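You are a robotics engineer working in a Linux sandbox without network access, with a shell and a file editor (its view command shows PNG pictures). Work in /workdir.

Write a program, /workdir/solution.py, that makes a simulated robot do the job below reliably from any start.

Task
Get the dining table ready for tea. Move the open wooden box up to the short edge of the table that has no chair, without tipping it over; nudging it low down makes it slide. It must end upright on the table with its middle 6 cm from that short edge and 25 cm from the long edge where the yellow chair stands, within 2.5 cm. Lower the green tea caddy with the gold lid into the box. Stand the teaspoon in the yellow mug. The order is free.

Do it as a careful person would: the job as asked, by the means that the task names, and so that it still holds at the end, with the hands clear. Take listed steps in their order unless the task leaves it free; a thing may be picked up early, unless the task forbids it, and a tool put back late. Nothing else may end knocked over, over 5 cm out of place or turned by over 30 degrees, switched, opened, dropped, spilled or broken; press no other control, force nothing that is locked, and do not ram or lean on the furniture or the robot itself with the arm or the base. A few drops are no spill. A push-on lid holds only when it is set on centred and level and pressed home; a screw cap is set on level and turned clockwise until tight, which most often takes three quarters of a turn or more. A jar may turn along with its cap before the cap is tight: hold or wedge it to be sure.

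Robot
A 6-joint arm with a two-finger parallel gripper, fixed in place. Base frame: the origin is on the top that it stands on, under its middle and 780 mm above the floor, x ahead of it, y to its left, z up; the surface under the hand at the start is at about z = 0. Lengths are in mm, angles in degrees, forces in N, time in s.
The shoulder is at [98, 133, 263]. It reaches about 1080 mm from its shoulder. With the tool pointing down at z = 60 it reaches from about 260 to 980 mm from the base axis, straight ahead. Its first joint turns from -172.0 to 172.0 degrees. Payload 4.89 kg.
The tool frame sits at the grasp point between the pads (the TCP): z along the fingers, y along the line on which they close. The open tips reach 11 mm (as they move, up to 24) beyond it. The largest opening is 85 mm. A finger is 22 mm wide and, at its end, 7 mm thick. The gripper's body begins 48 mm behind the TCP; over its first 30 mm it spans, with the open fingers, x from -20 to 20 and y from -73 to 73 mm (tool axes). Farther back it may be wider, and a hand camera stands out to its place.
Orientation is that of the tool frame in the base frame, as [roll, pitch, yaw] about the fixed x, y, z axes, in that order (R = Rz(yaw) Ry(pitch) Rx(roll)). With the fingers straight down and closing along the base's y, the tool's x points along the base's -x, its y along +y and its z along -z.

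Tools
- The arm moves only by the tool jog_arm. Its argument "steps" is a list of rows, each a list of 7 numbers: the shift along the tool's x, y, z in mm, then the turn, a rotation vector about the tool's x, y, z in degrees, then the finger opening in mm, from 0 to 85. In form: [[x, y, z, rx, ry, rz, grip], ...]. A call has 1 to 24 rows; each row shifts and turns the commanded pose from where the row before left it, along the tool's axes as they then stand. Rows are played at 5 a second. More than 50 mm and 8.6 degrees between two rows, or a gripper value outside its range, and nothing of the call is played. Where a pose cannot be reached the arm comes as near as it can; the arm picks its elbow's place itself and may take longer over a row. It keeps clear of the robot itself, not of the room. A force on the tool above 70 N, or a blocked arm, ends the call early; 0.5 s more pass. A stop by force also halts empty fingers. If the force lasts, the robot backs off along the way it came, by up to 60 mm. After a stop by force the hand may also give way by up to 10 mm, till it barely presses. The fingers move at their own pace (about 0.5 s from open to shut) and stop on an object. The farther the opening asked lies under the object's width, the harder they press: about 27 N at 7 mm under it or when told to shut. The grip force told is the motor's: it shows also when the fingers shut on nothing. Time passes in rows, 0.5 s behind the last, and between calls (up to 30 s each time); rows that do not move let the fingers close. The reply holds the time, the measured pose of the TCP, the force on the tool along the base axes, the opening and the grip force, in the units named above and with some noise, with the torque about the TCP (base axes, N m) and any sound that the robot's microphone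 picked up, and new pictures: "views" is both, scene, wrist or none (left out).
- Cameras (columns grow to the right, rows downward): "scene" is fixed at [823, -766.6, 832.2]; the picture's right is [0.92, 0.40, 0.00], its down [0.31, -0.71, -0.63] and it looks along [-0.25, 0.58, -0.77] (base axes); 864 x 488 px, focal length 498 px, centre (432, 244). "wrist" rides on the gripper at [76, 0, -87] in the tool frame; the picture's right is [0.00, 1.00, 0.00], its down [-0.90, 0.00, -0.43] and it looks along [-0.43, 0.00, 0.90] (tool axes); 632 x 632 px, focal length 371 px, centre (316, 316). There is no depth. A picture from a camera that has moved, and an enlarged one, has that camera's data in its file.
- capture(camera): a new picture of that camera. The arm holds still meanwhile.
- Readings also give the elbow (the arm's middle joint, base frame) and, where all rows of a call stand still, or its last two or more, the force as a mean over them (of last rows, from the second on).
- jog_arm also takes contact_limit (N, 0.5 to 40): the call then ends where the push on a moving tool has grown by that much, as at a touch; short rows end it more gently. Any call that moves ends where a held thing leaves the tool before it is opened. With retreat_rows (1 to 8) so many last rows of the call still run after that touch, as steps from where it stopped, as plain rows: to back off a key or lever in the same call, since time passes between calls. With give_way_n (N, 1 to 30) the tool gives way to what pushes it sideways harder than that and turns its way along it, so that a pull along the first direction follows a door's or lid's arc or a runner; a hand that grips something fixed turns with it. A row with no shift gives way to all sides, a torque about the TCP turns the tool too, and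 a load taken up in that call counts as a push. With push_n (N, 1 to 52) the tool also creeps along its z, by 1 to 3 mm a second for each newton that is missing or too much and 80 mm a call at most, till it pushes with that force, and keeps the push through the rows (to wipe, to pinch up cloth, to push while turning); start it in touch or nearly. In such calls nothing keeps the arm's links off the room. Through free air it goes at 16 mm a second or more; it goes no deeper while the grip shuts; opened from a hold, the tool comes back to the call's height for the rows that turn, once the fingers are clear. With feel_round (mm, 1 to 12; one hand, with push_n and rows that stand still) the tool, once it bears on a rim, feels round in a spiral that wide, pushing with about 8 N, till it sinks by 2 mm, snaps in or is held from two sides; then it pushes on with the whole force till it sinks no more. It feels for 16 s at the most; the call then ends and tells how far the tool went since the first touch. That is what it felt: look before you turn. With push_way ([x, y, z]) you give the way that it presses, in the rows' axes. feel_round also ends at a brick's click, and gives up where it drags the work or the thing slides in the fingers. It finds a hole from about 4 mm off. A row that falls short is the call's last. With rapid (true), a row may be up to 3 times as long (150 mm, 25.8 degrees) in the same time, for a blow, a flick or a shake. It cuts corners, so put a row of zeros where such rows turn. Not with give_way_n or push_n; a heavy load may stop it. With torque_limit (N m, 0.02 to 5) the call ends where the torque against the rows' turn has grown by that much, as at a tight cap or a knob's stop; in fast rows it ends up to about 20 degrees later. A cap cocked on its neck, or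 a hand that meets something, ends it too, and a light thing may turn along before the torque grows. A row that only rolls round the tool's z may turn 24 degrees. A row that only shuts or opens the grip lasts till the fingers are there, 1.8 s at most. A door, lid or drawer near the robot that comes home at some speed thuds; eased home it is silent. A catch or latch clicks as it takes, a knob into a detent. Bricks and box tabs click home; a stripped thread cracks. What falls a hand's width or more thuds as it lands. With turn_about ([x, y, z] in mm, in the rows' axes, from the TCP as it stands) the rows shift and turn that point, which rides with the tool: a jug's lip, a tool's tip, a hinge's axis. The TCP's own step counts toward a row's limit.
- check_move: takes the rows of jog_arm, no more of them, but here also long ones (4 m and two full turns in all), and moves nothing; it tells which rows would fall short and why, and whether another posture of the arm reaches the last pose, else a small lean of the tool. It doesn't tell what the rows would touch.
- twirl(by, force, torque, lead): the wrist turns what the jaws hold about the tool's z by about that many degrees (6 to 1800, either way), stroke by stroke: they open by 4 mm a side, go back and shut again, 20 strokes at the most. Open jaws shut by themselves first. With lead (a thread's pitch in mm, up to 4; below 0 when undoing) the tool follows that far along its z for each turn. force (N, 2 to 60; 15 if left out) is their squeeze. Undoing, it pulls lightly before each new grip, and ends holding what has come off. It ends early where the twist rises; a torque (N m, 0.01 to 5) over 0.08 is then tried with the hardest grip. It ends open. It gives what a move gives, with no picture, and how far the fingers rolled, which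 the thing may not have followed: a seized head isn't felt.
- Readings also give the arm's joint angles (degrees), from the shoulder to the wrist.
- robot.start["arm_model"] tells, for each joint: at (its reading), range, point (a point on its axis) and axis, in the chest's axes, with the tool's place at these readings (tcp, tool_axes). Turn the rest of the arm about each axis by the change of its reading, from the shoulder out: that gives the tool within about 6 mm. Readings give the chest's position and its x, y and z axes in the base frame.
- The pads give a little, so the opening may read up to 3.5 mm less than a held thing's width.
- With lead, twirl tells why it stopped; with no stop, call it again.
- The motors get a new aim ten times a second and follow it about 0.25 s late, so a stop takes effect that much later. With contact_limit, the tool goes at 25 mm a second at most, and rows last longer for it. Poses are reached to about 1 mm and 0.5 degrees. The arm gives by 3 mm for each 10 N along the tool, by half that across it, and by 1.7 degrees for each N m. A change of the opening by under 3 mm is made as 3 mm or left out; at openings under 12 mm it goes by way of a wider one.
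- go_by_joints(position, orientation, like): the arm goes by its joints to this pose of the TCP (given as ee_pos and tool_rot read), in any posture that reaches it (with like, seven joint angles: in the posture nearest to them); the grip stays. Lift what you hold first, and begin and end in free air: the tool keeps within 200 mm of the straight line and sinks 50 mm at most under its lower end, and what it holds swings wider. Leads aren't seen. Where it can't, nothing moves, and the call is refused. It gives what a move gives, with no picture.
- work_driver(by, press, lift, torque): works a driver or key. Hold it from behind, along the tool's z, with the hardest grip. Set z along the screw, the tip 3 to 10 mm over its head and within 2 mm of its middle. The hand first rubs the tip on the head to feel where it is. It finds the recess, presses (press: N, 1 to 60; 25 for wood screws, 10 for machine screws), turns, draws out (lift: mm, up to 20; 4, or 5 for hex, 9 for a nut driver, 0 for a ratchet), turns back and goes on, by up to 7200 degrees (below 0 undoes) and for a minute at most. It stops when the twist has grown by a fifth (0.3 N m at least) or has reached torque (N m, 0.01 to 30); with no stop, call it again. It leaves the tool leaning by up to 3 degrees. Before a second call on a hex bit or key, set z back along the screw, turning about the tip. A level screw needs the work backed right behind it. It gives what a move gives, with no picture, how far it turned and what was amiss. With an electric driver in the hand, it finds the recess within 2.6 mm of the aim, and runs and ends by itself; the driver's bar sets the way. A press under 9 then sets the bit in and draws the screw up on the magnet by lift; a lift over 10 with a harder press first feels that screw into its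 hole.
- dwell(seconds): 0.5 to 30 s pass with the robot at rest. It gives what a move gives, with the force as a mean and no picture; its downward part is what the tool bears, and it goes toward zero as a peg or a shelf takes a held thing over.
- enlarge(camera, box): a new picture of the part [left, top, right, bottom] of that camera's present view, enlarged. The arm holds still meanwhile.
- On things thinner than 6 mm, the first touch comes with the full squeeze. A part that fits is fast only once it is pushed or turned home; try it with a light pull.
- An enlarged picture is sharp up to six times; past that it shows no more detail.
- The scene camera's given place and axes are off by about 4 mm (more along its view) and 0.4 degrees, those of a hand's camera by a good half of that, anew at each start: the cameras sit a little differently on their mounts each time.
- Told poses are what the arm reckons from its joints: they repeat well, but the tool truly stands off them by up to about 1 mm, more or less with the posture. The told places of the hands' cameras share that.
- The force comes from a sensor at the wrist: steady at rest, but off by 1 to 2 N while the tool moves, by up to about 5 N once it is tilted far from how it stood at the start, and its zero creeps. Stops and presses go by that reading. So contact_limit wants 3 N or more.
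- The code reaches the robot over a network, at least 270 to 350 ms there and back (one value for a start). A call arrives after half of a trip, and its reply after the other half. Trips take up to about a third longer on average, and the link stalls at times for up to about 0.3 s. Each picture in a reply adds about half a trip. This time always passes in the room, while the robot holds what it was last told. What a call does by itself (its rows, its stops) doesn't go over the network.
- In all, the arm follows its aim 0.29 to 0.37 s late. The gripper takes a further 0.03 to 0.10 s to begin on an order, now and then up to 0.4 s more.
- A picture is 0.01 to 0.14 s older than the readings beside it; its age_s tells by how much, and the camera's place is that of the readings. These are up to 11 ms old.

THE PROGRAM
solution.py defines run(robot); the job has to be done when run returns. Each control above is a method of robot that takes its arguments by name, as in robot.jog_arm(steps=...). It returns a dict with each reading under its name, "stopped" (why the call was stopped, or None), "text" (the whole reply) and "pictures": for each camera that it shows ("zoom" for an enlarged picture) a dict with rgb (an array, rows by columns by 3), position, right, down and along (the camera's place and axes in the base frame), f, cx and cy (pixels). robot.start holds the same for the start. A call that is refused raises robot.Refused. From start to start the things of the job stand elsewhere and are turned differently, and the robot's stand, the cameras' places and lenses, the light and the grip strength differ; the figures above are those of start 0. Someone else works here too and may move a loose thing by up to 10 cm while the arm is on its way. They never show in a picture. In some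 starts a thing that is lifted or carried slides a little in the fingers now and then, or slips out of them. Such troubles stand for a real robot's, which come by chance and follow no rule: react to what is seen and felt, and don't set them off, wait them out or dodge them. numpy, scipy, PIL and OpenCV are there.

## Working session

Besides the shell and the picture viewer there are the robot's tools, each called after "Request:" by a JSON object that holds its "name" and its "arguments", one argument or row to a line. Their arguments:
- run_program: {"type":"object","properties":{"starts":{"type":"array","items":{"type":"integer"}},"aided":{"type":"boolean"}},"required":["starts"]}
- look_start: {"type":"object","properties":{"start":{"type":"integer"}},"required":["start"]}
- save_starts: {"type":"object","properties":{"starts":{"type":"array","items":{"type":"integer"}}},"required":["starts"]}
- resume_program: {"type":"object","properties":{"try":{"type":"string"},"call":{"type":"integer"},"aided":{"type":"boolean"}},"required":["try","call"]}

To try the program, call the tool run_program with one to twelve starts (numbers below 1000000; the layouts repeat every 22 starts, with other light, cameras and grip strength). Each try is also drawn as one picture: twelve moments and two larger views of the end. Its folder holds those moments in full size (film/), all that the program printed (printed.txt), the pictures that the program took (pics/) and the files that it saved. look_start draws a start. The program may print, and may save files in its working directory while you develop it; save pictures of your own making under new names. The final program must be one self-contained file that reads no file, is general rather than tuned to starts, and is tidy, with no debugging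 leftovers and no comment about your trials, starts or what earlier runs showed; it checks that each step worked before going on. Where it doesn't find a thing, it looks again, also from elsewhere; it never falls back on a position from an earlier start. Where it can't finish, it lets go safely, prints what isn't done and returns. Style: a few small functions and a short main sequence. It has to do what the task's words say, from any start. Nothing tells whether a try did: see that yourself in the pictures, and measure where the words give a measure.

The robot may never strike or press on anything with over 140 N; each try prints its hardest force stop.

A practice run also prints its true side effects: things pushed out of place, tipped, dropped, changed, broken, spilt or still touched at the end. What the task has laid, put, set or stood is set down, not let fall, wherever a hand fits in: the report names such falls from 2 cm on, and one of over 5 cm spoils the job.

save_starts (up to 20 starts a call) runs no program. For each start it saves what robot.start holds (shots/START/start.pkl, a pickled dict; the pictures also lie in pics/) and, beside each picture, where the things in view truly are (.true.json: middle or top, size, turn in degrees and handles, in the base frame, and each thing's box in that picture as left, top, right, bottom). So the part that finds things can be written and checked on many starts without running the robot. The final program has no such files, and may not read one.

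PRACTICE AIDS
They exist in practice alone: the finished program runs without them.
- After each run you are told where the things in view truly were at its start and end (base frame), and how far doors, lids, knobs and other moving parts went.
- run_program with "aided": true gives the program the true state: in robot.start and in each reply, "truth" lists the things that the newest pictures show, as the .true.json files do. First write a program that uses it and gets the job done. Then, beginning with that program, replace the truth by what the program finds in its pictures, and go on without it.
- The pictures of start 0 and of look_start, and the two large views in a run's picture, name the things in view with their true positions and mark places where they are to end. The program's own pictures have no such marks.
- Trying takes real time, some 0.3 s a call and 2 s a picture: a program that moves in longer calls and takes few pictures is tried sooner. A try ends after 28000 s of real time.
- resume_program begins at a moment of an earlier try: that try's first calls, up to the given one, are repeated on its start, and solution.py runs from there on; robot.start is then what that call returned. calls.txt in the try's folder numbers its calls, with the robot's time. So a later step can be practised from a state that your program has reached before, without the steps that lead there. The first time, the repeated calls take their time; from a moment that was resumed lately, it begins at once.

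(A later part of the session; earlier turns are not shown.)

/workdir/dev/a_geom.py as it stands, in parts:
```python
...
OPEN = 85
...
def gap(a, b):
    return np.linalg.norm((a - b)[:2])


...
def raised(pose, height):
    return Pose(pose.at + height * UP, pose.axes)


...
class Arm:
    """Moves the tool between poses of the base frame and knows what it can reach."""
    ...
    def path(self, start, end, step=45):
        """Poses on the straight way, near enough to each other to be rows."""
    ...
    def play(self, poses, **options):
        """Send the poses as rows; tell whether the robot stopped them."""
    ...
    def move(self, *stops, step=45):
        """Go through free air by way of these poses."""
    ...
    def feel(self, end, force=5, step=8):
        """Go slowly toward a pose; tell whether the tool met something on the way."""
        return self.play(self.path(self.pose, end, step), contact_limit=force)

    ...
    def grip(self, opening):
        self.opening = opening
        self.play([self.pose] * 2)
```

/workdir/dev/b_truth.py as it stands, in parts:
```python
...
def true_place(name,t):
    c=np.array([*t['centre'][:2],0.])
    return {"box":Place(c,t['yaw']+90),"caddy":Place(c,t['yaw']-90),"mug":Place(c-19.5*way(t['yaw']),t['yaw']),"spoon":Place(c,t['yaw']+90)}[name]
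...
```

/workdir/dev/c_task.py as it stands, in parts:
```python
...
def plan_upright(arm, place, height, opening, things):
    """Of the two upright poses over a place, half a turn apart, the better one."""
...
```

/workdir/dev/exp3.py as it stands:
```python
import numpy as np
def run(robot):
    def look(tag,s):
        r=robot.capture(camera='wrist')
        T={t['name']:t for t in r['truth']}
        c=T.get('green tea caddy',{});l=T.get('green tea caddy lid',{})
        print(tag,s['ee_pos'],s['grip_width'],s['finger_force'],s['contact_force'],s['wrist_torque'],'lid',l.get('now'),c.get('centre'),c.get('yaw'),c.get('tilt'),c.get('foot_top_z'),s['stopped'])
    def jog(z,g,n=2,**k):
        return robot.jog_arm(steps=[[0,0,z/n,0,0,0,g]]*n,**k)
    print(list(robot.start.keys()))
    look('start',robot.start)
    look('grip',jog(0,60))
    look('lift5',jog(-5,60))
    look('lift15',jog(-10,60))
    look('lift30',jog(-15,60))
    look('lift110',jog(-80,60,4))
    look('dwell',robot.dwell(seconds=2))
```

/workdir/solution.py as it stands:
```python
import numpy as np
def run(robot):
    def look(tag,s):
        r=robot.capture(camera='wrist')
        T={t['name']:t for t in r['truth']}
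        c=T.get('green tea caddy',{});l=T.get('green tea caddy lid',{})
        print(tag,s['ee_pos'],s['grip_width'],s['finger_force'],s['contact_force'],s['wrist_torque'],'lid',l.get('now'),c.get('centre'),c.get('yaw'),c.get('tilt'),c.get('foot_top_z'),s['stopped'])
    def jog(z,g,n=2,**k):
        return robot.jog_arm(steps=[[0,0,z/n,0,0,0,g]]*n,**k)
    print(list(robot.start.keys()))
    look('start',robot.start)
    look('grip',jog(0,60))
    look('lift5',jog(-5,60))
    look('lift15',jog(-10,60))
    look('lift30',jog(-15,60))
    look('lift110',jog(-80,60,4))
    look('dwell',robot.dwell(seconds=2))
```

Request:
{"name": "resume_program", "arguments": {
  "try": "008_start9",
  "call": 40,
  "aided": true
}}

```text
start 9: the program ran to its end; ended at 97 s after 13 calls; force stops 0; side effects: green tea caddy lid is still touched; picture: runs/010_start9/film.png
truly, at the start (base frame, mm): wooden tea box middle [524.0, -430.0, 43.0], turned -45.0 degrees; dining table top [364.0, 74.0, 0.0], turned -46.0 degrees; green tea caddy middle [394.0, -541.0, 48.0], turned -121.0 degrees; teaspoon middle [584.0, -164.0, 6.0], turned 20.0 degrees; yellow mug middle [883.0, -62.0, 46.0], turned -45.0 degrees
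truly, at the end (base frame, mm): wooden tea box middle [524.0, -430.0, 43.0], turned -45.0 degrees; dining table top [364.0, 74.0, 0.0], turned -46.0 degrees; green tea caddy middle [415.0, -550.0, 68.0], turned -117.0 degrees; teaspoon middle [889.0, -49.0, 65.0], turned 80.0 degrees; yellow mug middle [883.0, -62.0, 46.0], turned -45.0 degrees; green tea caddy lid middle [397.0, -542.0, 159.0], turned to 78.7 degrees (shut 0.0, open 110.0)
truly, parts that move: green tea caddy lid turns from 0 (shut) to 110 (open) degrees: -0 at the start, -0 to 78.7 on the way, 78.7 at the end
['stopped', 'text', 'clock', 'ee_pos', 'tool_rot', 'contact_force', 'wrist_torque', 'grip_width', 'finger_force', 'joint angles', 'elbow', "joints allow a turn about the tool's z of", 'chest position', 'chest axes', 'truth', 'pictures', 'arm_model']
start [394.0, -541.2, 74.5] 84.8 0.0 [-0.4, -0.9, 0.7] [0.13, -0.07, 0.01] lid -0.0 [394.0, -541.0, 48.0] -121.0 0 [0.0, 95.0] None
grip [394.0, -541.3, 74.8] 75.2 42.3 [0.3, -1.3, 1.5] [0.12, 0.02, 0.01] lid 0.1 [394.0, -541.0, 48.0] -121.0 0 [0.0, 95.0] None
lift5 [393.9, -541.0, 78.2] 75.2 42.1 [-0.1, -0.1, -1.0] [0.02, -0.03, 0.01] lid 0.1 [394.0, -541.0, 51.0] -121.0 0 [3.0, 99.0] None
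lift15 [394.1, -541.0, 89.4] 75.2 42.4 [0.0, 0.0, -1.3] [0.0, 0.0, 0.0] lid 0.1 [394.0, -541.0, 62.0] -121.0 0 [15.0, 110.0] None
lift30 [394.0, -541.2, 104.2] 75.2 42.5 [0.6, -0.7, -2.3] [0.09, 0.08, -0.01] lid 0.1 [394.0, -541.0, 77.0] -121.0 0 [30.0, 125.0] None
lift110 [393.9, -541.1, 184.0] 76.0 42.5 [-0.4, 0.1, -1.8] [-0.02, -0.02, -0.01] lid 78.7 [415.0, -550.0, 68.0] -117.0 34 [8.0, 127.0] None
dwell [393.9, -541.0, 184.4] 76.0 42.6 [-0.2, -0.2, -1.9] [0.03, 0.0, -0.01] lid 78.7 [415.0, -550.0, 68.0] -117.0 34 [8.0, 127.0] None
```

```bash
cd /workdir; python3 - <<'E'
s=open('dev/exp3.py').read()
i=s.index("    print(list(")
s=s[:i]+'''    look('grip',jog(0,60))
    for k in range(11):
        look(f'lift{10*k+10}',jog(-10,60,4))
'''
open('solution.py','w').write(s)
E
```

```text
(no output)
```

Request:
{"name": "resume_program", "arguments": {
  "try": "008_start9",
  "call": 40,
  "aided": true
}}

```text
start 9: the program ran to its end; ended at 110 s after 24 calls; force stops 0; side effects: green tea caddy is still touched; green tea caddy lid is still touched; picture: runs/011_start9/film.png
truly, at the start (base frame, mm): wooden tea box middle [524.0, -430.0, 43.0], turned -45.0 degrees; dining table top [364.0, 74.0, 0.0], turned -46.0 degrees; green tea caddy middle [394.0, -541.0, 48.0], turned -121.0 degrees; teaspoon middle [584.0, -164.0, 6.0], turned 20.0 degrees; yellow mug middle [883.0, -62.0, 46.0], turned -45.0 degrees
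truly, at the end (base frame, mm): wooden tea box middle [524.0, -430.0, 43.0], turned -45.0 degrees; dining table top [364.0, 74.0, 0.0], turned -46.0 degrees; green tea caddy middle [393.0, -541.0, 157.0], turned -121.0 degrees; teaspoon middle [889.0, -49.0, 65.0], turned 80.0 degrees; yellow mug middle [883.0, -62.0, 46.0], turned -45.0 degrees; green tea caddy lid middle [393.0, -541.0, 210.0], turned to 0.1 degrees (shut 0.0, open 110.0)
truly, parts that move: green tea caddy lid turns from 0 (shut) to 110 (open) degrees: -0 at the start, -0 to 0.1 on the way, 0.1 at the end
grip [393.9, -541.3, 74.7] 75.2 41.7 [-0.3, -1.4, 0.7] [0.14, -0.04, 0.0] lid 0.0 [394.0, -541.0, 48.0] -121.0 0 [0.0, 95.0] None
lift10 [394.4, -540.9, 84.5] 75.2 42.1 [0.4, -0.4, -1.3] [0.06, 0.05, -0.01] lid 0.0 [394.0, -541.0, 57.0] -121.0 0 [10.0, 105.0] None
lift20 [394.3, -541.2, 94.6] 75.2 42.4 [0.3, -0.9, -1.6] [0.14, 0.05, -0.01] lid 0.0 [394.0, -541.0, 67.0] -121.0 0 [20.0, 115.0] None
lift30 [394.1, -541.4, 104.3] 75.2 42.5 [-0.2, -0.7, -1.9] [0.1, -0.04, -0.01] lid 0.0 [394.0, -541.0, 77.0] -121.0 0 [29.0, 125.0] None
lift40 [394.1, -541.3, 114.4] 75.2 41.8 [-0.1, -0.8, -1.0] [0.1, -0.01, 0.0] lid 0.1 [394.0, -541.0, 87.0] -121.0 0 [40.0, 135.0] None
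lift50 [393.9, -540.9, 124.5] 75.2 41.9 [-0.2, -0.6, -1.3] [0.09, -0.04, 0.0] lid 0.1 [394.0, -541.0, 97.0] -121.0 0 [50.0, 145.0] None
lift60 [394.0, -541.1, 134.5] 75.2 41.7 [0.2, -0.7, -1.4] [0.1, 0.02, -0.01] lid 0.1 [394.0, -541.0, 107.0] -121.0 0 [60.0, 155.0] None
lift70 [394.0, -540.7, 144.1] 75.2 42.4 [0.2, -1.0, -1.4] [0.14, 0.02, 0.0] lid 0.1 [394.0, -541.0, 117.0] -121.0 0 [69.0, 165.0] None
lift80 [393.9, -541.4, 154.2] 75.2 42.3 [-0.4, -0.8, -1.7] [0.12, -0.06, 0.0] lid 0.1 [394.0, -541.0, 127.0] -121.0 0 [79.0, 175.0] None
lift90 [393.7, -541.3, 164.7] 75.2 42.1 [-0.2, -1.0, -1.4] [0.15, -0.03, -0.01] lid 0.1 [394.0, -541.0, 137.0] -121.0 0 [90.0, 185.0] None
lift100 [393.7, -541.3, 175.0] 75.2 42.0 [0.4, -1.1, -1.1] [0.16, 0.05, -0.01] lid 0.1 [394.0, -541.0, 147.0] -121.0 0 [100.0, 195.0] None
lift110 [393.8, -541.0, 184.2] 75.2 42.4 [-0.4, 0.1, -1.1] [-0.02, -0.07, 0.0] lid 0.1 [393.0, -541.0, 157.0] -121.0 0 [109.0, 205.0] None
```

```bash
cd /workdir; python3 - <<'E'
s=open('dev/exp3.py').read()
i=s.index("    print(list(")
s=s[:i]+'''    look('grip',jog(0,60))
    look('slow110',jog(-110,60,20))
    for n in (8,4,3,2):
        look(f'up{n}',jog(-80,60,n))
        look(f'down{n}',jog(80,60,n))
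'''
open('solution.py','w').write(s)
E
```

```text
(no output)
```

Request:
{"name": "resume_program", "arguments": {
  "try": "008_start9",
  "call": 40,
  "aided": true
}}

```text
start 9: the program ran to its end; ended at 109 s after 20 calls; force stops 0; side effects: none; picture: runs/012_start9/film.png
truly, at the start (base frame, mm): wooden tea box middle [524.0, -430.0, 43.0], turned -45.0 degrees; dining table top [364.0, 74.0, 0.0], turned -46.0 degrees; green tea caddy middle [394.0, -541.0, 48.0], turned -121.0 degrees; teaspoon middle [584.0, -164.0, 6.0], turned 20.0 degrees; yellow mug middle [883.0, -62.0, 46.0], turned -45.0 degrees
truly, at the end (base frame, mm): wooden tea box middle [525.0, -430.0, 43.0], turned -45.0 degrees; dining table top [364.0, 74.0, 0.0], turned -46.0 degrees; green tea caddy middle [223.0, -380.0, 37.0], turned 51.0 degrees; teaspoon middle [889.0, -49.0, 65.0], turned 80.0 degrees; yellow mug middle [883.0, -62.0, 46.0], turned -45.0 degrees; green tea caddy lid middle [256.0, -339.0, 38.0], turned to 0.0 degrees (shut 0.0, open 110.0)
truly, parts that move: green tea caddy lid turns from 0 (shut) to 110 (open) degrees: -0 at the start, -0 to -0 on the way, 0 at the end
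grip [393.9, -541.3, 74.7] 75.2 41.7 [-0.3, -1.4, 0.7] [0.14, -0.04, 0.0] lid 0.0 [394.0, -541.0, 48.0] -121.0 0 [0.0, 95.0] None
slow110 [393.7, -540.9, 184.2] 75.2 42.1 [-0.6, -0.8, -1.8] [0.11, -0.1, 0.0] lid 0.0 [394.0, -541.0, 157.0] -121.0 0 [109.0, 205.0] None
up8 [393.6, -541.2, 264.8] 75.2 42.4 [-0.3, -0.2, -1.6] [0.02, -0.05, -0.01] lid 0.0 [393.0, -541.0, 237.0] -121.0 0 [190.0, 285.0] None
down8 [393.5, -541.7, 184.4] 75.2 42.5 [0.3, -0.7, -0.9] [0.1, 0.03, 0.0] lid 0.0 [393.0, -542.0, 158.0] -121.0 0 [110.0, 205.0] None
up4 [393.4, -541.1, 264.2] 75.2 41.8 [0.5, -0.4, -1.9] [0.05, 0.05, 0.0] lid 0.0 [393.0, -541.0, 237.0] -121.0 0 [189.0, 284.0] None
down4 [393.6, -541.8, 201.1] 60.1 0.1 [0.4, -0.7, 0.3] [0.08, 0.06, 0.0] lid -0.0 [217.0, -368.0, 45.0] -136.0 93 [6.0, 84.0] stopped in row 4: the held thing left the tool; the commanded pose is now the measured one
up3 [393.7, -542.0, 281.0] 60.1 0.1 [0.1, -0.4, 0.0] [0.05, 0.01, -0.01] lid 0.0 [223.0, -380.0, 37.0] 51.0 89 [0.0, 74.0] None
down3 [393.8, -541.9, 201.4] 60.1 0.1 [-0.1, -0.3, 0.3] [0.04, -0.01, -0.01] lid 0.0 [223.0, -380.0, 37.0] 51.0 89 [0.0, 74.0] None
up2 [393.8, -541.5, 281.2] 60.1 0.1 [-0.1, -0.5, -0.1] [0.07, -0.02, -0.01] lid 0.0 [223.0, -380.0, 37.0] 51.0 89 [0.0, 74.0] None
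down2 [393.8, -541.9, 201.4] 60.1 0.0 [-0.8, -0.7, 0.6] [0.11, -0.12, 0.0] lid 0.0 [223.0, -380.0, 37.0] 51.0 89 [0.0, 74.0] None
```

```bash
cd /workdir; python3 - <<'E'
s=open('dev/exp3.py').read()
i=s.index("    print(list(")
s=s[:i]+'''    G=72
    look('grip',jog(0,G))
    look('lift30',jog(-30,G,3))
    look('lift110',jog(-80,G,4))
    for n in (4,4,4):
        s=jog(-40,G,2);look(f'up{n}',s)
        s=jog(40,G,2);look(f'down{n}',s)
'''
open('solution.py','w').write(s)
E
```

```text
(no output)
```

Request:
{"name": "resume_program", "arguments": {
  "try": "008_start9",
  "call": 40,
  "aided": true
}}

```text
start 9: the program ran to its end; ended at 101 s after 18 calls; force stops 0; side effects: green tea caddy is still touched; green tea caddy lid is still touched; picture: runs/013_start9/film.png
truly, at the start (base frame, mm): wooden tea box middle [524.0, -430.0, 43.0], turned -45.0 degrees; dining table top [364.0, 74.0, 0.0], turned -46.0 degrees; green tea caddy middle [394.0, -541.0, 48.0], turned -121.0 degrees; teaspoon middle [584.0, -164.0, 6.0], turned 20.0 degrees; yellow mug middle [883.0, -62.0, 46.0], turned -45.0 degrees
truly, at the end (base frame, mm): wooden tea box middle [524.0, -430.0, 43.0], turned -45.0 degrees; dining table top [364.0, 74.0, 0.0], turned -46.0 degrees; green tea caddy middle [395.0, -542.0, 157.0], turned -121.0 degrees; teaspoon middle [889.0, -49.0, 65.0], turned 80.0 degrees; yellow mug middle [883.0, -62.0, 46.0], turned -45.0 degrees; green tea caddy lid middle [393.0, -541.0, 210.0], turned to 0.7 degrees (shut 0.0, open 110.0)
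truly, parts that move: green tea caddy lid turns from 0 (shut) to 110 (open) degrees: -0 at the start, -0 to 0.7 on the way, 0.7 at the end
grip [394.0, -541.2, 74.5] 75.2 17.0 [0.1, -0.4, 0.1] [0.13, -0.05, 0.01] lid 0.0 [394.0, -541.0, 48.0] -121.0 0 [0.0, 95.0] None
lift30 [393.9, -541.0, 104.5] 75.2 17.3 [-0.4, 0.3, -1.5] [-0.04, -0.07, 0.0] lid 0.7 [394.0, -541.0, 77.0] -121.0 1 [29.0, 125.0] None
lift110 [393.8, -541.0, 184.6] 75.2 17.7 [1.0, -1.7, -2.2] [0.24, 0.14, -0.01] lid 0.7 [394.0, -541.0, 157.0] -121.0 1 [109.0, 205.0] None
up4 [393.8, -541.2, 224.7] 75.2 17.8 [0.4, -0.1, -1.8] [0.01, 0.05, 0.0] lid 0.7 [394.0, -542.0, 197.0] -121.0 1 [149.0, 245.0] None
down4 [393.8, -541.3, 184.5] 75.2 17.0 [-0.4, 0.0, -0.6] [0.0, -0.06, 0.0] lid 0.7 [394.0, -541.0, 157.0] -121.0 1 [108.0, 205.0] None
up4 [393.7, -541.0, 224.9] 75.2 17.2 [-0.2, -1.2, -1.5] [0.16, -0.03, -0.01] lid 0.7 [394.0, -542.0, 197.0] -121.0 1 [149.0, 245.0] None
down4 [393.6, -541.0, 183.8] 75.2 17.0 [0.2, -0.4, -0.6] [0.06, 0.02, 0.0] lid 0.7 [394.0, -541.0, 157.0] -121.0 1 [109.0, 205.0] None
up4 [393.3, -541.0, 224.7] 75.2 17.7 [0.7, -0.3, -2.2] [0.03, 0.09, -0.01] lid 0.7 [394.0, -542.0, 197.0] -121.0 1 [149.0, 245.0] None
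down4 [393.8, -541.2, 184.4] 75.2 17.6 [-0.3, -0.9, -1.0] [0.11, -0.04, 0.0] lid 0.7 [395.0, -542.0, 157.0] -121.0 1 [109.0, 205.0] None
```

```bash
cd /workdir; cat > dev/exp4.py <<'E'


def run(robot):
    arm = Arm(robot)
    T={t['name']:t for t in robot.start['truth']}
    L=open('log.txt','w')
    def look(tag):
        r=robot.capture(camera='scene');T.update({t['name']:t for t in r['truth']})
        c=T['green tea caddy'];off=(np.array(c['centre'])-arm.pose.at)@arm.pose.axes
        print(tag,arm.state['clock'],arm.state['ee_pos'][2],arm.width,arm.state['finger_force'],'off',off.round(),'tilt',c['tilt'],'lid',T.get('green tea caddy lid',{}).get('now'),arm.state['stopped'],file=L,flush=True)
        return c['tilt']<8 and np.abs(off-[0,0,26]).max()<25
    for G in (72,60):
        for _ in range(3):
            c=true_place('caddy',T['green tea caddy'])
            pose=plan_upright(arm,c,75,OPEN,{})
            arm.grip(OPEN)
            if arm.pose.at[2]>200: arm.move(raised(pose,200))
            arm.move(raised(pose,45));look('above')
            if gap(true_place('caddy',T['green tea caddy']).at,c.at)>2: continue
            hit=arm.feel(pose);look('down')
            if not hit and gap(true_place('caddy',T['green tea caddy']).at,c.at)<3: break
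            arm.move(raised(arm.pose,50))
        arm.grip(G);look(f'grip{G}')
        for h in (30,110,150,110,150,110,150,110,30):
            arm.play(arm.path(arm.pose,raised(pose,h),22))
            if not look(f'h{h}'): return
        arm.feel(raised(pose,-4),step=5,force=4);arm.grip(OPEN);arm.move(raised(pose,45))
E
cat dev/a_geom.py dev/b_truth.py dev/c_task.py dev/exp4.py > solution.py
```

```text
(no output)
```

Request:
{"name": "run_program", "arguments": {
  "starts": [9,14,8,15,16,17,18,19],
  "aided": true
}}

```text
start 9: the program ran to its end; ended at 75 s after 57 calls; force stops 0; side effects: none; picture: runs/014_start9/film.png
truly, at the start (base frame, mm): wooden tea box middle [524.0, -430.0, 43.0], turned -45.0 degrees; dining table top [364.0, 74.0, 0.0], turned -46.0 degrees; green tea caddy middle [394.0, -541.0, 48.0], turned -121.0 degrees; teaspoon middle [584.0, -164.0, 6.0], turned 20.0 degrees; yellow mug middle [883.0, -62.0, 46.0], turned -45.0 degrees
truly, at the end (base frame, mm): wooden tea box middle [524.0, -430.0, 43.0], turned -45.0 degrees; dining table top [364.0, 74.0, 0.0], turned -46.0 degrees; green tea caddy middle [395.0, -542.0, 48.0], turned -121.0 degrees; teaspoon middle [584.0, -164.0, 6.0], turned 20.0 degrees; yellow mug middle [883.0, -62.0, 46.0], turned -45.0 degrees; green tea caddy lid middle [394.0, -542.0, 100.0], turned to 0.0 degrees (shut 0.0, open 110.0)
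truly, parts that move: green tea caddy lid turns from 0 (shut) to 110 (open) degrees: -0 at the start, -0 to 1.1 on the way, 0 at the end

start 14: the program ran to its end; ended at 22 s after 16 calls; force stops 0; side effects: none; picture: runs/014_start14/film.png
truly, at the start (base frame, mm): wooden tea box middle [536.0, -387.0, 43.0], turned -45.0 degrees; dining table top [364.0, 4.0, 0.0], turned -46.0 degrees; green tea caddy middle [490.0, -712.0, 48.0], turned -88.0 degrees; teaspoon middle [638.0, -122.0, 6.0], turned 59.0 degrees; yellow mug middle [883.0, -133.0, 46.0], turned -45.0 degrees; coaster middle [333.0, -16.0, 4.0], turned -45.0 degrees
truly, at the end (base frame, mm): wooden tea box middle [536.0, -387.0, 43.0], turned -45.0 degrees; green tea caddy middle [493.0, -599.0, 37.0], turned -83.0 degrees; teaspoon middle [638.0, -122.0, 6.0], turned 59.0 degrees; yellow mug middle [883.0, -133.0, 46.0], turned -45.0 degrees; green tea caddy lid middle [486.0, -547.0, 38.0], turned to 0.0 degrees (shut 0.0, open 110.0)
truly, parts that move: green tea caddy lid turns from 0 (shut) to 110 (open) degrees: -0 at the start, -0 to 1 on the way, 0 at the end

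start 8: the program ran to its end; ended at 21 s after 15 calls; force stops 0; side effects: green tea caddy lid is still touched; picture: runs/014_start8/film.png
truly, at the start (base frame, mm): wooden tea box middle [651.0, -325.0, 43.0], turned -45.0 degrees; dining table top [293.0, 74.0, 0.0], turned -47.0 degrees; green tea caddy middle [382.0, -376.0, 48.0], turned -102.0 degrees; teaspoon middle [962.0, -139.0, 6.0], turned -41.0 degrees; yellow mug middle [812.0, -63.0, 46.0], turned -45.0 degrees; green tea caddy lid middle [381.0, -376.0, 100.0], turned to -0.0 degrees (shut 0.0, open 110.0)
truly, at the end (base frame, mm): wooden tea box middle [651.0, -325.0, 43.0], turned -45.0 degrees; dining table top [293.0, 74.0, 0.0], turned -47.0 degrees; green tea caddy middle [482.0, -391.0, 143.0], turned -103.0 degrees; teaspoon middle [962.0, -139.0, 6.0], turned -41.0 degrees; yellow mug middle [812.0, -63.0, 46.0], turned -45.0 degrees; green tea caddy lid middle [443.0, -382.0, 209.0], turned to 39.6 degrees (shut 0.0, open 110.0)
truly, parts that move: green tea caddy lid turns from 0 (shut) to 110 (open) degrees: -0 at the start, -0 to 39.6 on the way, 39.6 at the end

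start 15: the program ran to its end; ended at 34 s after 16 calls; force stops 0; side effects: green tea caddy lid is still touched; picture: runs/014_start15/film.png
truly, at the start (base frame, mm): wooden tea box middle [539.0, -153.0, 43.0], turned -45.0 degrees; dining table top [329.0, 110.0, 0.0], turned -46.0 degrees; green tea caddy middle [292.0, -472.0, 48.0], turned -76.0 degrees; teaspoon middle [853.0, -306.0, 6.0], turned -49.0 degrees; yellow mug middle [848.0, -27.0, 46.0], turned -45.0 degrees; green tea caddy lid middle [291.0, -473.0, 100.0], turned to -0.0 degrees (shut 0.0, open 110.0)
truly, at the end (base frame, mm): wooden tea box middle [539.0, -153.0, 43.0], turned -45.0 degrees; dining table top [329.0, 110.0, 0.0], turned -46.0 degrees; green tea caddy middle [413.0, -492.0, 139.0], turned -79.0 degrees; teaspoon middle [853.0, -306.0, 6.0], turned -49.0 degrees; yellow mug middle [848.0, -27.0, 46.0], turned -45.0 degrees; green tea caddy lid middle [385.0, -498.0, 210.0], turned to 38.3 degrees (shut 0.0, open 110.0)
truly, parts that move: green tea caddy lid turns from 0 (shut) to 110 (open) degrees: -0 at the start, -0 to 38.4 on the way, 38.3 at the end

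start 16: the program ran to its end; ended at 72 s after 60 calls; force stops 0; side effects: none; picture: runs/014_start16/film.png
truly, at the start (base frame, mm): wooden tea box middle [616.0, -400.0, 43.0], turned -45.0 degrees; dining table top [293.0, 4.0, 0.0], turned -47.0 degrees; green tea caddy middle [264.0, -613.0, 48.0], turned -159.0 degrees; teaspoon middle [551.0, -212.0, 6.0], turned 32.0 degrees; yellow mug middle [812.0, -133.0, 46.0], turned -45.0 degrees; green tea caddy lid middle [263.0, -613.0, 100.0], turned to -0.0 degrees (shut 0.0, open 110.0)
truly, at the end (base frame, mm): wooden tea box middle [616.0, -400.0, 43.0], turned -45.0 degrees; dining table top [293.0, 4.0, 0.0], turned -47.0 degrees; green tea caddy middle [316.0, -602.0, 48.0], turned -159.0 degrees; teaspoon middle [551.0, -212.0, 6.0], turned 32.0 degrees; yellow mug middle [812.0, -133.0, 46.0], turned -45.0 degrees; green tea caddy lid middle [315.0, -601.0, 100.0], turned to -0.0 degrees (shut 0.0, open 110.0)
truly, parts that move: green tea caddy lid turns from 0 (shut) to 110 (open) degrees: -0 at the start, -0 to 2.5 on the way, -0 at the end

start 17: the program ran to its end; ended at 75 s after 57 calls; force stops 0; side effects: none; picture: runs/014_start17/film.png
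truly, at the start (base frame, mm): wooden tea box middle [745.0, -408.0, 43.0], turned -45.0 degrees; dining table top [293.0, 74.0, 0.0], turned -47.0 degrees; green tea caddy middle [293.0, -566.0, 48.0], turned -118.0 degrees; teaspoon middle [512.0, -219.0, 6.0], turned 149.0 degrees; yellow mug middle [812.0, -63.0, 46.0], turned -45.0 degrees; green tea caddy lid middle [292.0, -566.0, 100.0], turned to -0.0 degrees (shut 0.0, open 110.0)
truly, at the end (base frame, mm): wooden tea box middle [745.0, -408.0, 43.0], turned -45.0 degrees; green tea caddy middle [295.0, -566.0, 48.0], turned -118.0 degrees; yellow mug middle [812.0, -63.0, 46.0], turned -45.0 degrees; green tea caddy lid middle [294.0, -566.0, 100.0], turned to -0.0 degrees (shut 0.0, open 110.0)
truly, parts that move: green tea caddy lid turns from 0 (shut) to 110 (open) degrees: -0 at the start, -0 to 1.6 on the way, -0 at the end

start 18: the program ran to its end; ended at 18 s after 13 calls; force stops 0; side effects: green tea caddy is still touched; green tea caddy lid is still touched; picture: runs/014_start18/film.png
truly, at the start (base frame, mm): wooden tea box middle [554.0, -485.0, 43.0], turned -45.0 degrees; green tea caddy middle [447.0, -270.0, 48.0], turned 38.0 degrees; teaspoon middle [743.0, -285.0, 6.0], turned -142.0 degrees; yellow mug middle [883.0, -63.0, 46.0], turned -45.0 degrees; green tea caddy lid middle [447.0, -271.0, 100.0], turned to -0.0 degrees (shut 0.0, open 110.0)
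truly, at the end (base frame, mm): wooden tea box middle [554.0, -485.0, 43.0], turned -45.0 degrees; green tea caddy middle [423.0, -151.0, 63.0], turned 38.0 degrees; teaspoon middle [743.0, -285.0, 6.0], turned -142.0 degrees; yellow mug middle [883.0, -63.0, 46.0], turned -45.0 degrees; green tea caddy lid middle [446.0, -181.0, 129.0], turned to 37.7 degrees (shut 0.0, open 110.0)
truly, parts that move: green tea caddy lid turns from 0 (shut) to 110 (open) degrees: -0 at the start, -0 to 37.7 on the way, 37.7 at the end

start 19: the program ran to its end; ended at 51 s after 40 calls; force stops 0; side effects: green tea caddy lid is still touched; picture: runs/014_start19/film.png
truly, at the start (base frame, mm): wooden tea box middle [582.0, -532.0, 43.0], turned -45.0 degrees; dining table top [293.0, 4.0, 0.0], turned -47.0 degrees; green tea caddy middle [480.0, -453.0, 48.0], turned 53.0 degrees; teaspoon middle [567.0, -343.0, 6.0], turned 114.0 degrees; yellow mug middle [812.0, -133.0, 46.0], turned -45.0 degrees; green tea caddy lid middle [481.0, -453.0, 100.0], turned to -0.0 degrees (shut 0.0, open 110.0)
truly, at the end (base frame, mm): wooden tea box middle [582.0, -532.0, 43.0], turned -45.0 degrees; dining table top [293.0, 4.0, 0.0], turned -47.0 degrees; green tea caddy middle [448.0, -436.0, 104.0], turned 51.0 degrees; teaspoon middle [567.0, -343.0, 6.0], turned 114.0 degrees; yellow mug middle [812.0, -133.0, 46.0], turned -45.0 degrees; green tea caddy lid middle [477.0, -454.0, 190.0], turned to 72.9 degrees (shut 0.0, open 110.0)
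truly, parts that move: green tea caddy lid turns from 0 (shut) to 110 (open) degrees: -0 at the start, -0 to 72.9 on the way, 72.9 at the end
```

```bash
cd /workdir; for s in 9 14 8 15 16 17 18 19; do echo == $s; grep -v -e above -e ^down runs/014_start$s/log.txt | cut -c1-130 | awk '{k=$4" "$7" "$8" "$9" "$10" "$11" "$12" "$13" "$14; print}' | tail -22 | awk 'NR<=3 || 1' | cut -d' ' -f1-20 | tail -$([ $s = 9 -o $s = 16 -o $s = 17 -o $s = 19 ] && echo 20 || echo 5); done
```

```text
== 9
grip72 12.3 75.4 75.6 17.0 off [-0.  0. 27.] tilt 0 lid 0.0 None
h30 15.2 104.8 75.6 21.3 off [-2. -0. 29.] tilt 2 lid 1.1 None
h110 17.7 185.1 75.6 21.3 off [-1.  0. 29.] tilt 2 lid 1.1 None
h150 19.9 225.2 75.6 21.4 off [-1. -0. 29.] tilt 1 lid 1.1 None
h110 22.1 184.6 75.6 20.4 off [-1. -0. 29.] tilt 2 lid 1.1 None
h150 24.2 224.9 75.6 21.8 off [-1. -1. 29.] tilt 1 lid 1.1 None
h110 26.4 185.3 75.6 21.8 off [-1. -1. 28.] tilt 2 lid 1.1 None
h150 28.6 224.8 75.6 21.1 off [-1. -0. 29.] tilt 1 lid 1.1 None
h110 30.8 184.8 75.6 21.8 off [-1. -1. 29.] tilt 2 lid 1.1 None
h30 33.4 105.6 75.6 21.4 off [-2. -0. 30.] tilt 1 lid 1.1 None
grip60 48.2 75.1 75.2 42.3 off [-0. -0. 27.] tilt 0 lid 0.3 None
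h30 50.4 105.1 75.2 42.0 off [-0. -0. 27.] tilt 0 lid 0.3 None
h110 53.0 185.4 75.2 42.0 off [ 0.  0. 27.] tilt 1 lid 0.3 None
h150 55.3 224.7 75.2 42.4 off [-0.  0. 28.] tilt 1 lid 0.3 None
h110 57.4 184.5 75.2 42.4 off [ 0. -0. 27.] tilt 0 lid 0.3 None
h150 59.8 225.4 75.2 41.8 off [-0. -1. 27.] tilt 0 lid 0.3 None
h110 62.0 184.6 75.2 42.1 off [-0. -0. 28.] tilt 0 lid 0.3 None
h150 64.3 225.5 75.2 41.8 off [-0.  0. 28.] tilt 0 lid 0.2 None
h110 66.4 184.7 75.2 41.2 off [-1. -0. 28.] tilt 0 lid 0.2 None
h30 68.9 104.8 75.2 42.1 off [-0. -1. 27.] tilt 0 lid 0.2 None
== 14
grip72 13.2 75.6 75.5 18.9 off [ 1.  0. 28.] tilt 0 lid -0.0 None
h30 15.2 104.9 75.5 19.1 off [-0.  0. 29.] tilt 1 lid 1.0 None
h110 17.6 184.8 75.5 18.7 off [-0. -0. 29.] tilt 1 lid 1.0 None
h150 19.7 224.4 75.5 19.1 off [-0.  0. 28.] tilt 1 lid 1.0 None
h110 21.5 185.7 72.2 0.1 off [ -7. 114. 149.] tilt 89 lid 0.0 stopped in row 3: the held
== 8
grip72 14.9 75.6 75.6 18.0 off [ 0. -0. 28.] tilt 0 lid -0.0 None
h30 17.7 104.7 75.2 18.2 off [-1.  0. 30.] tilt 2 lid 1.5 None
h110 20.2 184.9 75.2 18.2 off [-39.  -0.  42.] tilt 39 lid 39.6 None
== 15
grip72 28.5 75.5 75.2 5.1 off [ 0. -1. 28.] tilt 0 lid -0.0 None
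h30 30.7 104.6 75.2 5.1 off [-1. -1. 29.] tilt 1 lid 1.4 None
h110 33.3 185.1 75.2 6.2 off [-29.  -0.  45.] tilt 30 lid 38.3 None
== 16
grip72 14.9 75.4 75.7 17.2 off [-0.  0. 27.] tilt 0 lid 0.0 None
h30 17.1 105.2 75.2 16.1 off [-2.  1. 29.] tilt 2 lid 1.6 None
h110 19.5 184.5 75.7 22.3 off [-2. -0. 29.] tilt 2 lid 1.7 None
h150 21.6 225.1 75.7 21.4 off [-1.  0. 29.] tilt 1 lid 1.9 None
h110 23.5 184.5 75.7 21.9 off [-3.  0. 29.] tilt 2 lid 1.9 None
h150 25.5 225.5 75.7 22.1 off [-2.  0. 30.] tilt 2 lid 2.0 None
h110 27.5 184.6 75.7 22.1 off [-2.  0. 29.] tilt 2 lid 2.0 None
h150 29.5 224.8 75.7 22.3 off [-2.  0. 29.] tilt 2 lid 2.2 None
h110 31.4 185.2 75.7 21.6 off [-2.  1. 29.] tilt 2 lid 2.3 None
h30 33.8 105.4 75.7 21.7 off [-3.  0. 29.] tilt 2 lid 2.5 None
grip60 47.4 75.1 75.7 42.2 off [ 2.  1. 27.] tilt 0 lid -0.0 None
h30 49.3 104.5 75.7 41.7 off [ 2.  1. 28.] tilt 1 lid 0.0 None
h110 51.6 185.4 75.7 41.8 off [ 2.  1. 27.] tilt 1 lid 0.0 None
h150 53.5 224.8 75.7 41.8 off [ 2. -0. 28.] tilt 0 lid 0.0 None
h110 55.5 184.8 75.7 42.3 off [ 1.  0. 28.] tilt 0 lid 0.0 None
h150 57.5 224.7 75.7 41.9 off [ 2. -0. 27.] tilt 1 lid 0.0 None
h110 59.5 185.6 75.7 42.2 off [ 2.  1. 28.] tilt 1 lid 0.0 None
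h150 61.5 224.6 75.7 41.4 off [ 2. -0. 28.] tilt 1 lid 0.0 None
h110 63.4 185.1 75.7 42.5 off [ 2.  0. 28.] tilt 0 lid 0.0 None
h30 65.8 104.8 75.7 41.5 off [ 1.  0. 27.] tilt 0 lid 0.0 None
== 17
grip72 12.2 74.6 75.7 19.0 off [-0.  0. 27.] tilt 0 lid 0.0 None
h30 14.3 104.7 75.7 18.8 off [-0. -0. 28.] tilt 1 lid 0.7 None
h110 17.0 185.7 75.7 19.2 off [-0.  0. 28.] tilt 1 lid 0.7 None
h150 19.1 224.4 75.7 19.1 off [-0.  0. 27.] tilt 1 lid 0.7 None
h110 21.3 185.6 75.7 18.8 off [-0. -0. 28.] tilt 1 lid 0.7 None
h150 23.5 224.9 75.7 18.7 off [-1. -0. 28.] tilt 1 lid 0.7 None
h110 25.7 184.6 75.7 18.4 off [-0.  0. 28.] tilt 1 lid 0.7 None
h150 28.0 225.3 75.7 18.4 off [-0.  0. 27.] tilt 1 lid 0.7 None
h110 30.2 185.0 75.7 19.0 off [-1.  0. 28.] tilt 1 lid 0.7 None
h30 32.8 104.8 75.7 18.9 off [ 0.  0. 28.] tilt 1 lid 0.7 None
grip60 48.2 75.6 75.7 36.8 off [-0. -1. 28.] tilt 0 lid 0.1 None
h30 50.4 104.3 75.7 36.9 off [ 0.  0. 28.] tilt 1 lid 0.1 None
h110 53.1 185.4 75.7 37.3 off [-0.  0. 28.] tilt 1 lid 0.1 None
h150 55.2 224.8 75.7 37.0 off [-0.  0. 28.] tilt 1 lid 0.1 None
h110 57.5 184.9 75.7 36.9 off [-0.  1. 28.] tilt 1 lid 0.1 None
h150 59.7 225.2 75.7 36.9 off [-2.  1. 28.] tilt 2 lid 1.3 None
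h110 61.9 185.5 75.7 37.8 off [-2.  1. 28.] tilt 2 lid 1.6 None
h150 64.1 224.5 75.7 36.7 off [-2.  2. 29.] tilt 2 lid 1.6 None
h110 66.3 185.4 75.7 37.2 off [-1.  1. 28.] tilt 2 lid 1.6 None
h30 68.9 104.8 75.7 37.0 off [-1.  1. 29.] tilt 2 lid 1.5 None
== 18
grip72 15.1 75.6 75.6 17.7 off [ 0. -0. 28.] tilt 0 lid 0.0 None
h30 17.1 104.8 75.2 17.6 off [37.  0. 42.] tilt 38 lid 37.7 None
== 19
grip72 11.5 74.9 75.6 17.6 off [-0. -0. 27.] tilt 0 lid -0.0 None
h30 13.5 105.1 75.2 17.2 off [-0. -0. 28.] tilt 1 lid 0.8 None
h110 16.0 184.6 75.2 17.7 off [-0. -0. 28.] tilt 1 lid 0.8 None
h150 18.1 225.4 75.2 18.1 off [ 0. -0. 28.] tilt 1 lid 0.8 None
h110 20.2 185.0 75.2 16.8 off [-0.  0. 28.] tilt 1 lid 0.8 None
h150 22.4 224.6 75.2 17.8 off [ 0. -0. 28.] tilt 1 lid 0.8 None
h110 24.4 185.4 75.2 17.5 off [-0. -1. 28.] tilt 1 lid 0.8 None
h150 26.5 224.5 75.2 17.8 off [-0. -0. 28.] tilt 1 lid 0.8 None
h110 28.7 185.4 75.2 17.1 off [ 2. -2. 31.] tilt 3 lid 1.4 None
h30 31.2 104.9 75.2 17.2 off [ 2. -2. 31.] tilt 2 lid 1.4 None
grip60 45.7 74.7 74.9 43.0 off [-1. -0. 27.] tilt 0 lid 0.0 None
h30 47.8 104.4 74.9 42.8 off [-0.  0. 27.] tilt 0 lid -0.0 None
h110 50.3 185.4 75.6 44.0 off [34. -3. 81.] tilt 41 lid 72.9 None
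```

```bash
cd /workdir; cat > dev/data.py <<'E'
import glob,pickle,cv2,numpy as np,os
def load(f):
    d=pickle.load(open(f,'rb'));d['pic']=dict(d['pic']);d['pic']['rgb']=cv2.imdecode(d['pic'].pop('png'),1);d['file']=f
    return d
def run_views(run): return [load(f) for f in sorted(glob.glob(f'{run}/v*.pkl'))]
RUNS=sorted(glob.glob('runs/007_start*')+glob.glob('runs/008_start*'))
def tile(ims,cols,w):
    ims=[cv2.resize(i,(w,round(i.shape[0]*w/i.shape[1])),interpolation=cv2.INTER_AREA if i.shape[1]>w else cv2.INTER_CUBIC) for i in ims]
    h=max(i.shape[0] for i in ims)
    ims=[np.pad(i,((0,h-i.shape[0]),(0,0),(0,0))) for i in ims]
    while len(ims)%cols: ims.append(np.zeros_like(ims[0]))
    return np.vstack([np.hstack(ims[i:i+cols]) for i in range(0,len(ims),cols)])
def save(name,rgb): cv2.imwrite(name,rgb[...,::-1])
E
python3 - <<'E'
import sys;sys.path.insert(0,'dev')
from data import *
ims=[]
for r in ['runs/008_start0','runs/008_start13']:
    V=run_views(r)
    print([v['tag'] for v in V])
    ims+=[v['pic']['rgb'] for v in V[:15]]
save('/tmp/m.png',tile(ims,5,380))
E
```

```text
['survey', 'survey', 'survey', 'survey', 'inspect mug', 'stayed spoon', 'stayed spoon', 'stayed mug', 'stayed mug', 'inspect box', 'inspect caddy', 'stayed caddy', 'stayed caddy', 'stayed box', 'inspect box', 'stayed box', 'inspect box', 'stayed box', 'inspect box', 'inspect mug']
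['survey', 'survey', 'survey', 'survey', 'inspect mug', 'stayed spoon', 'stayed spoon', 'trouble', 'survey', 'survey', 'survey', 'survey', 'inspect box', 'inspect caddy', 'stayed caddy', 'stayed caddy', 'stayed box', 'inspect box', 'stayed box', 'inspect box', 'stayed box', 'inspect box', 'inspect mug', 'stayed spoon', 'stayed spoon', 'stayed mug', 'stayed mug', 'inspect mug']
```

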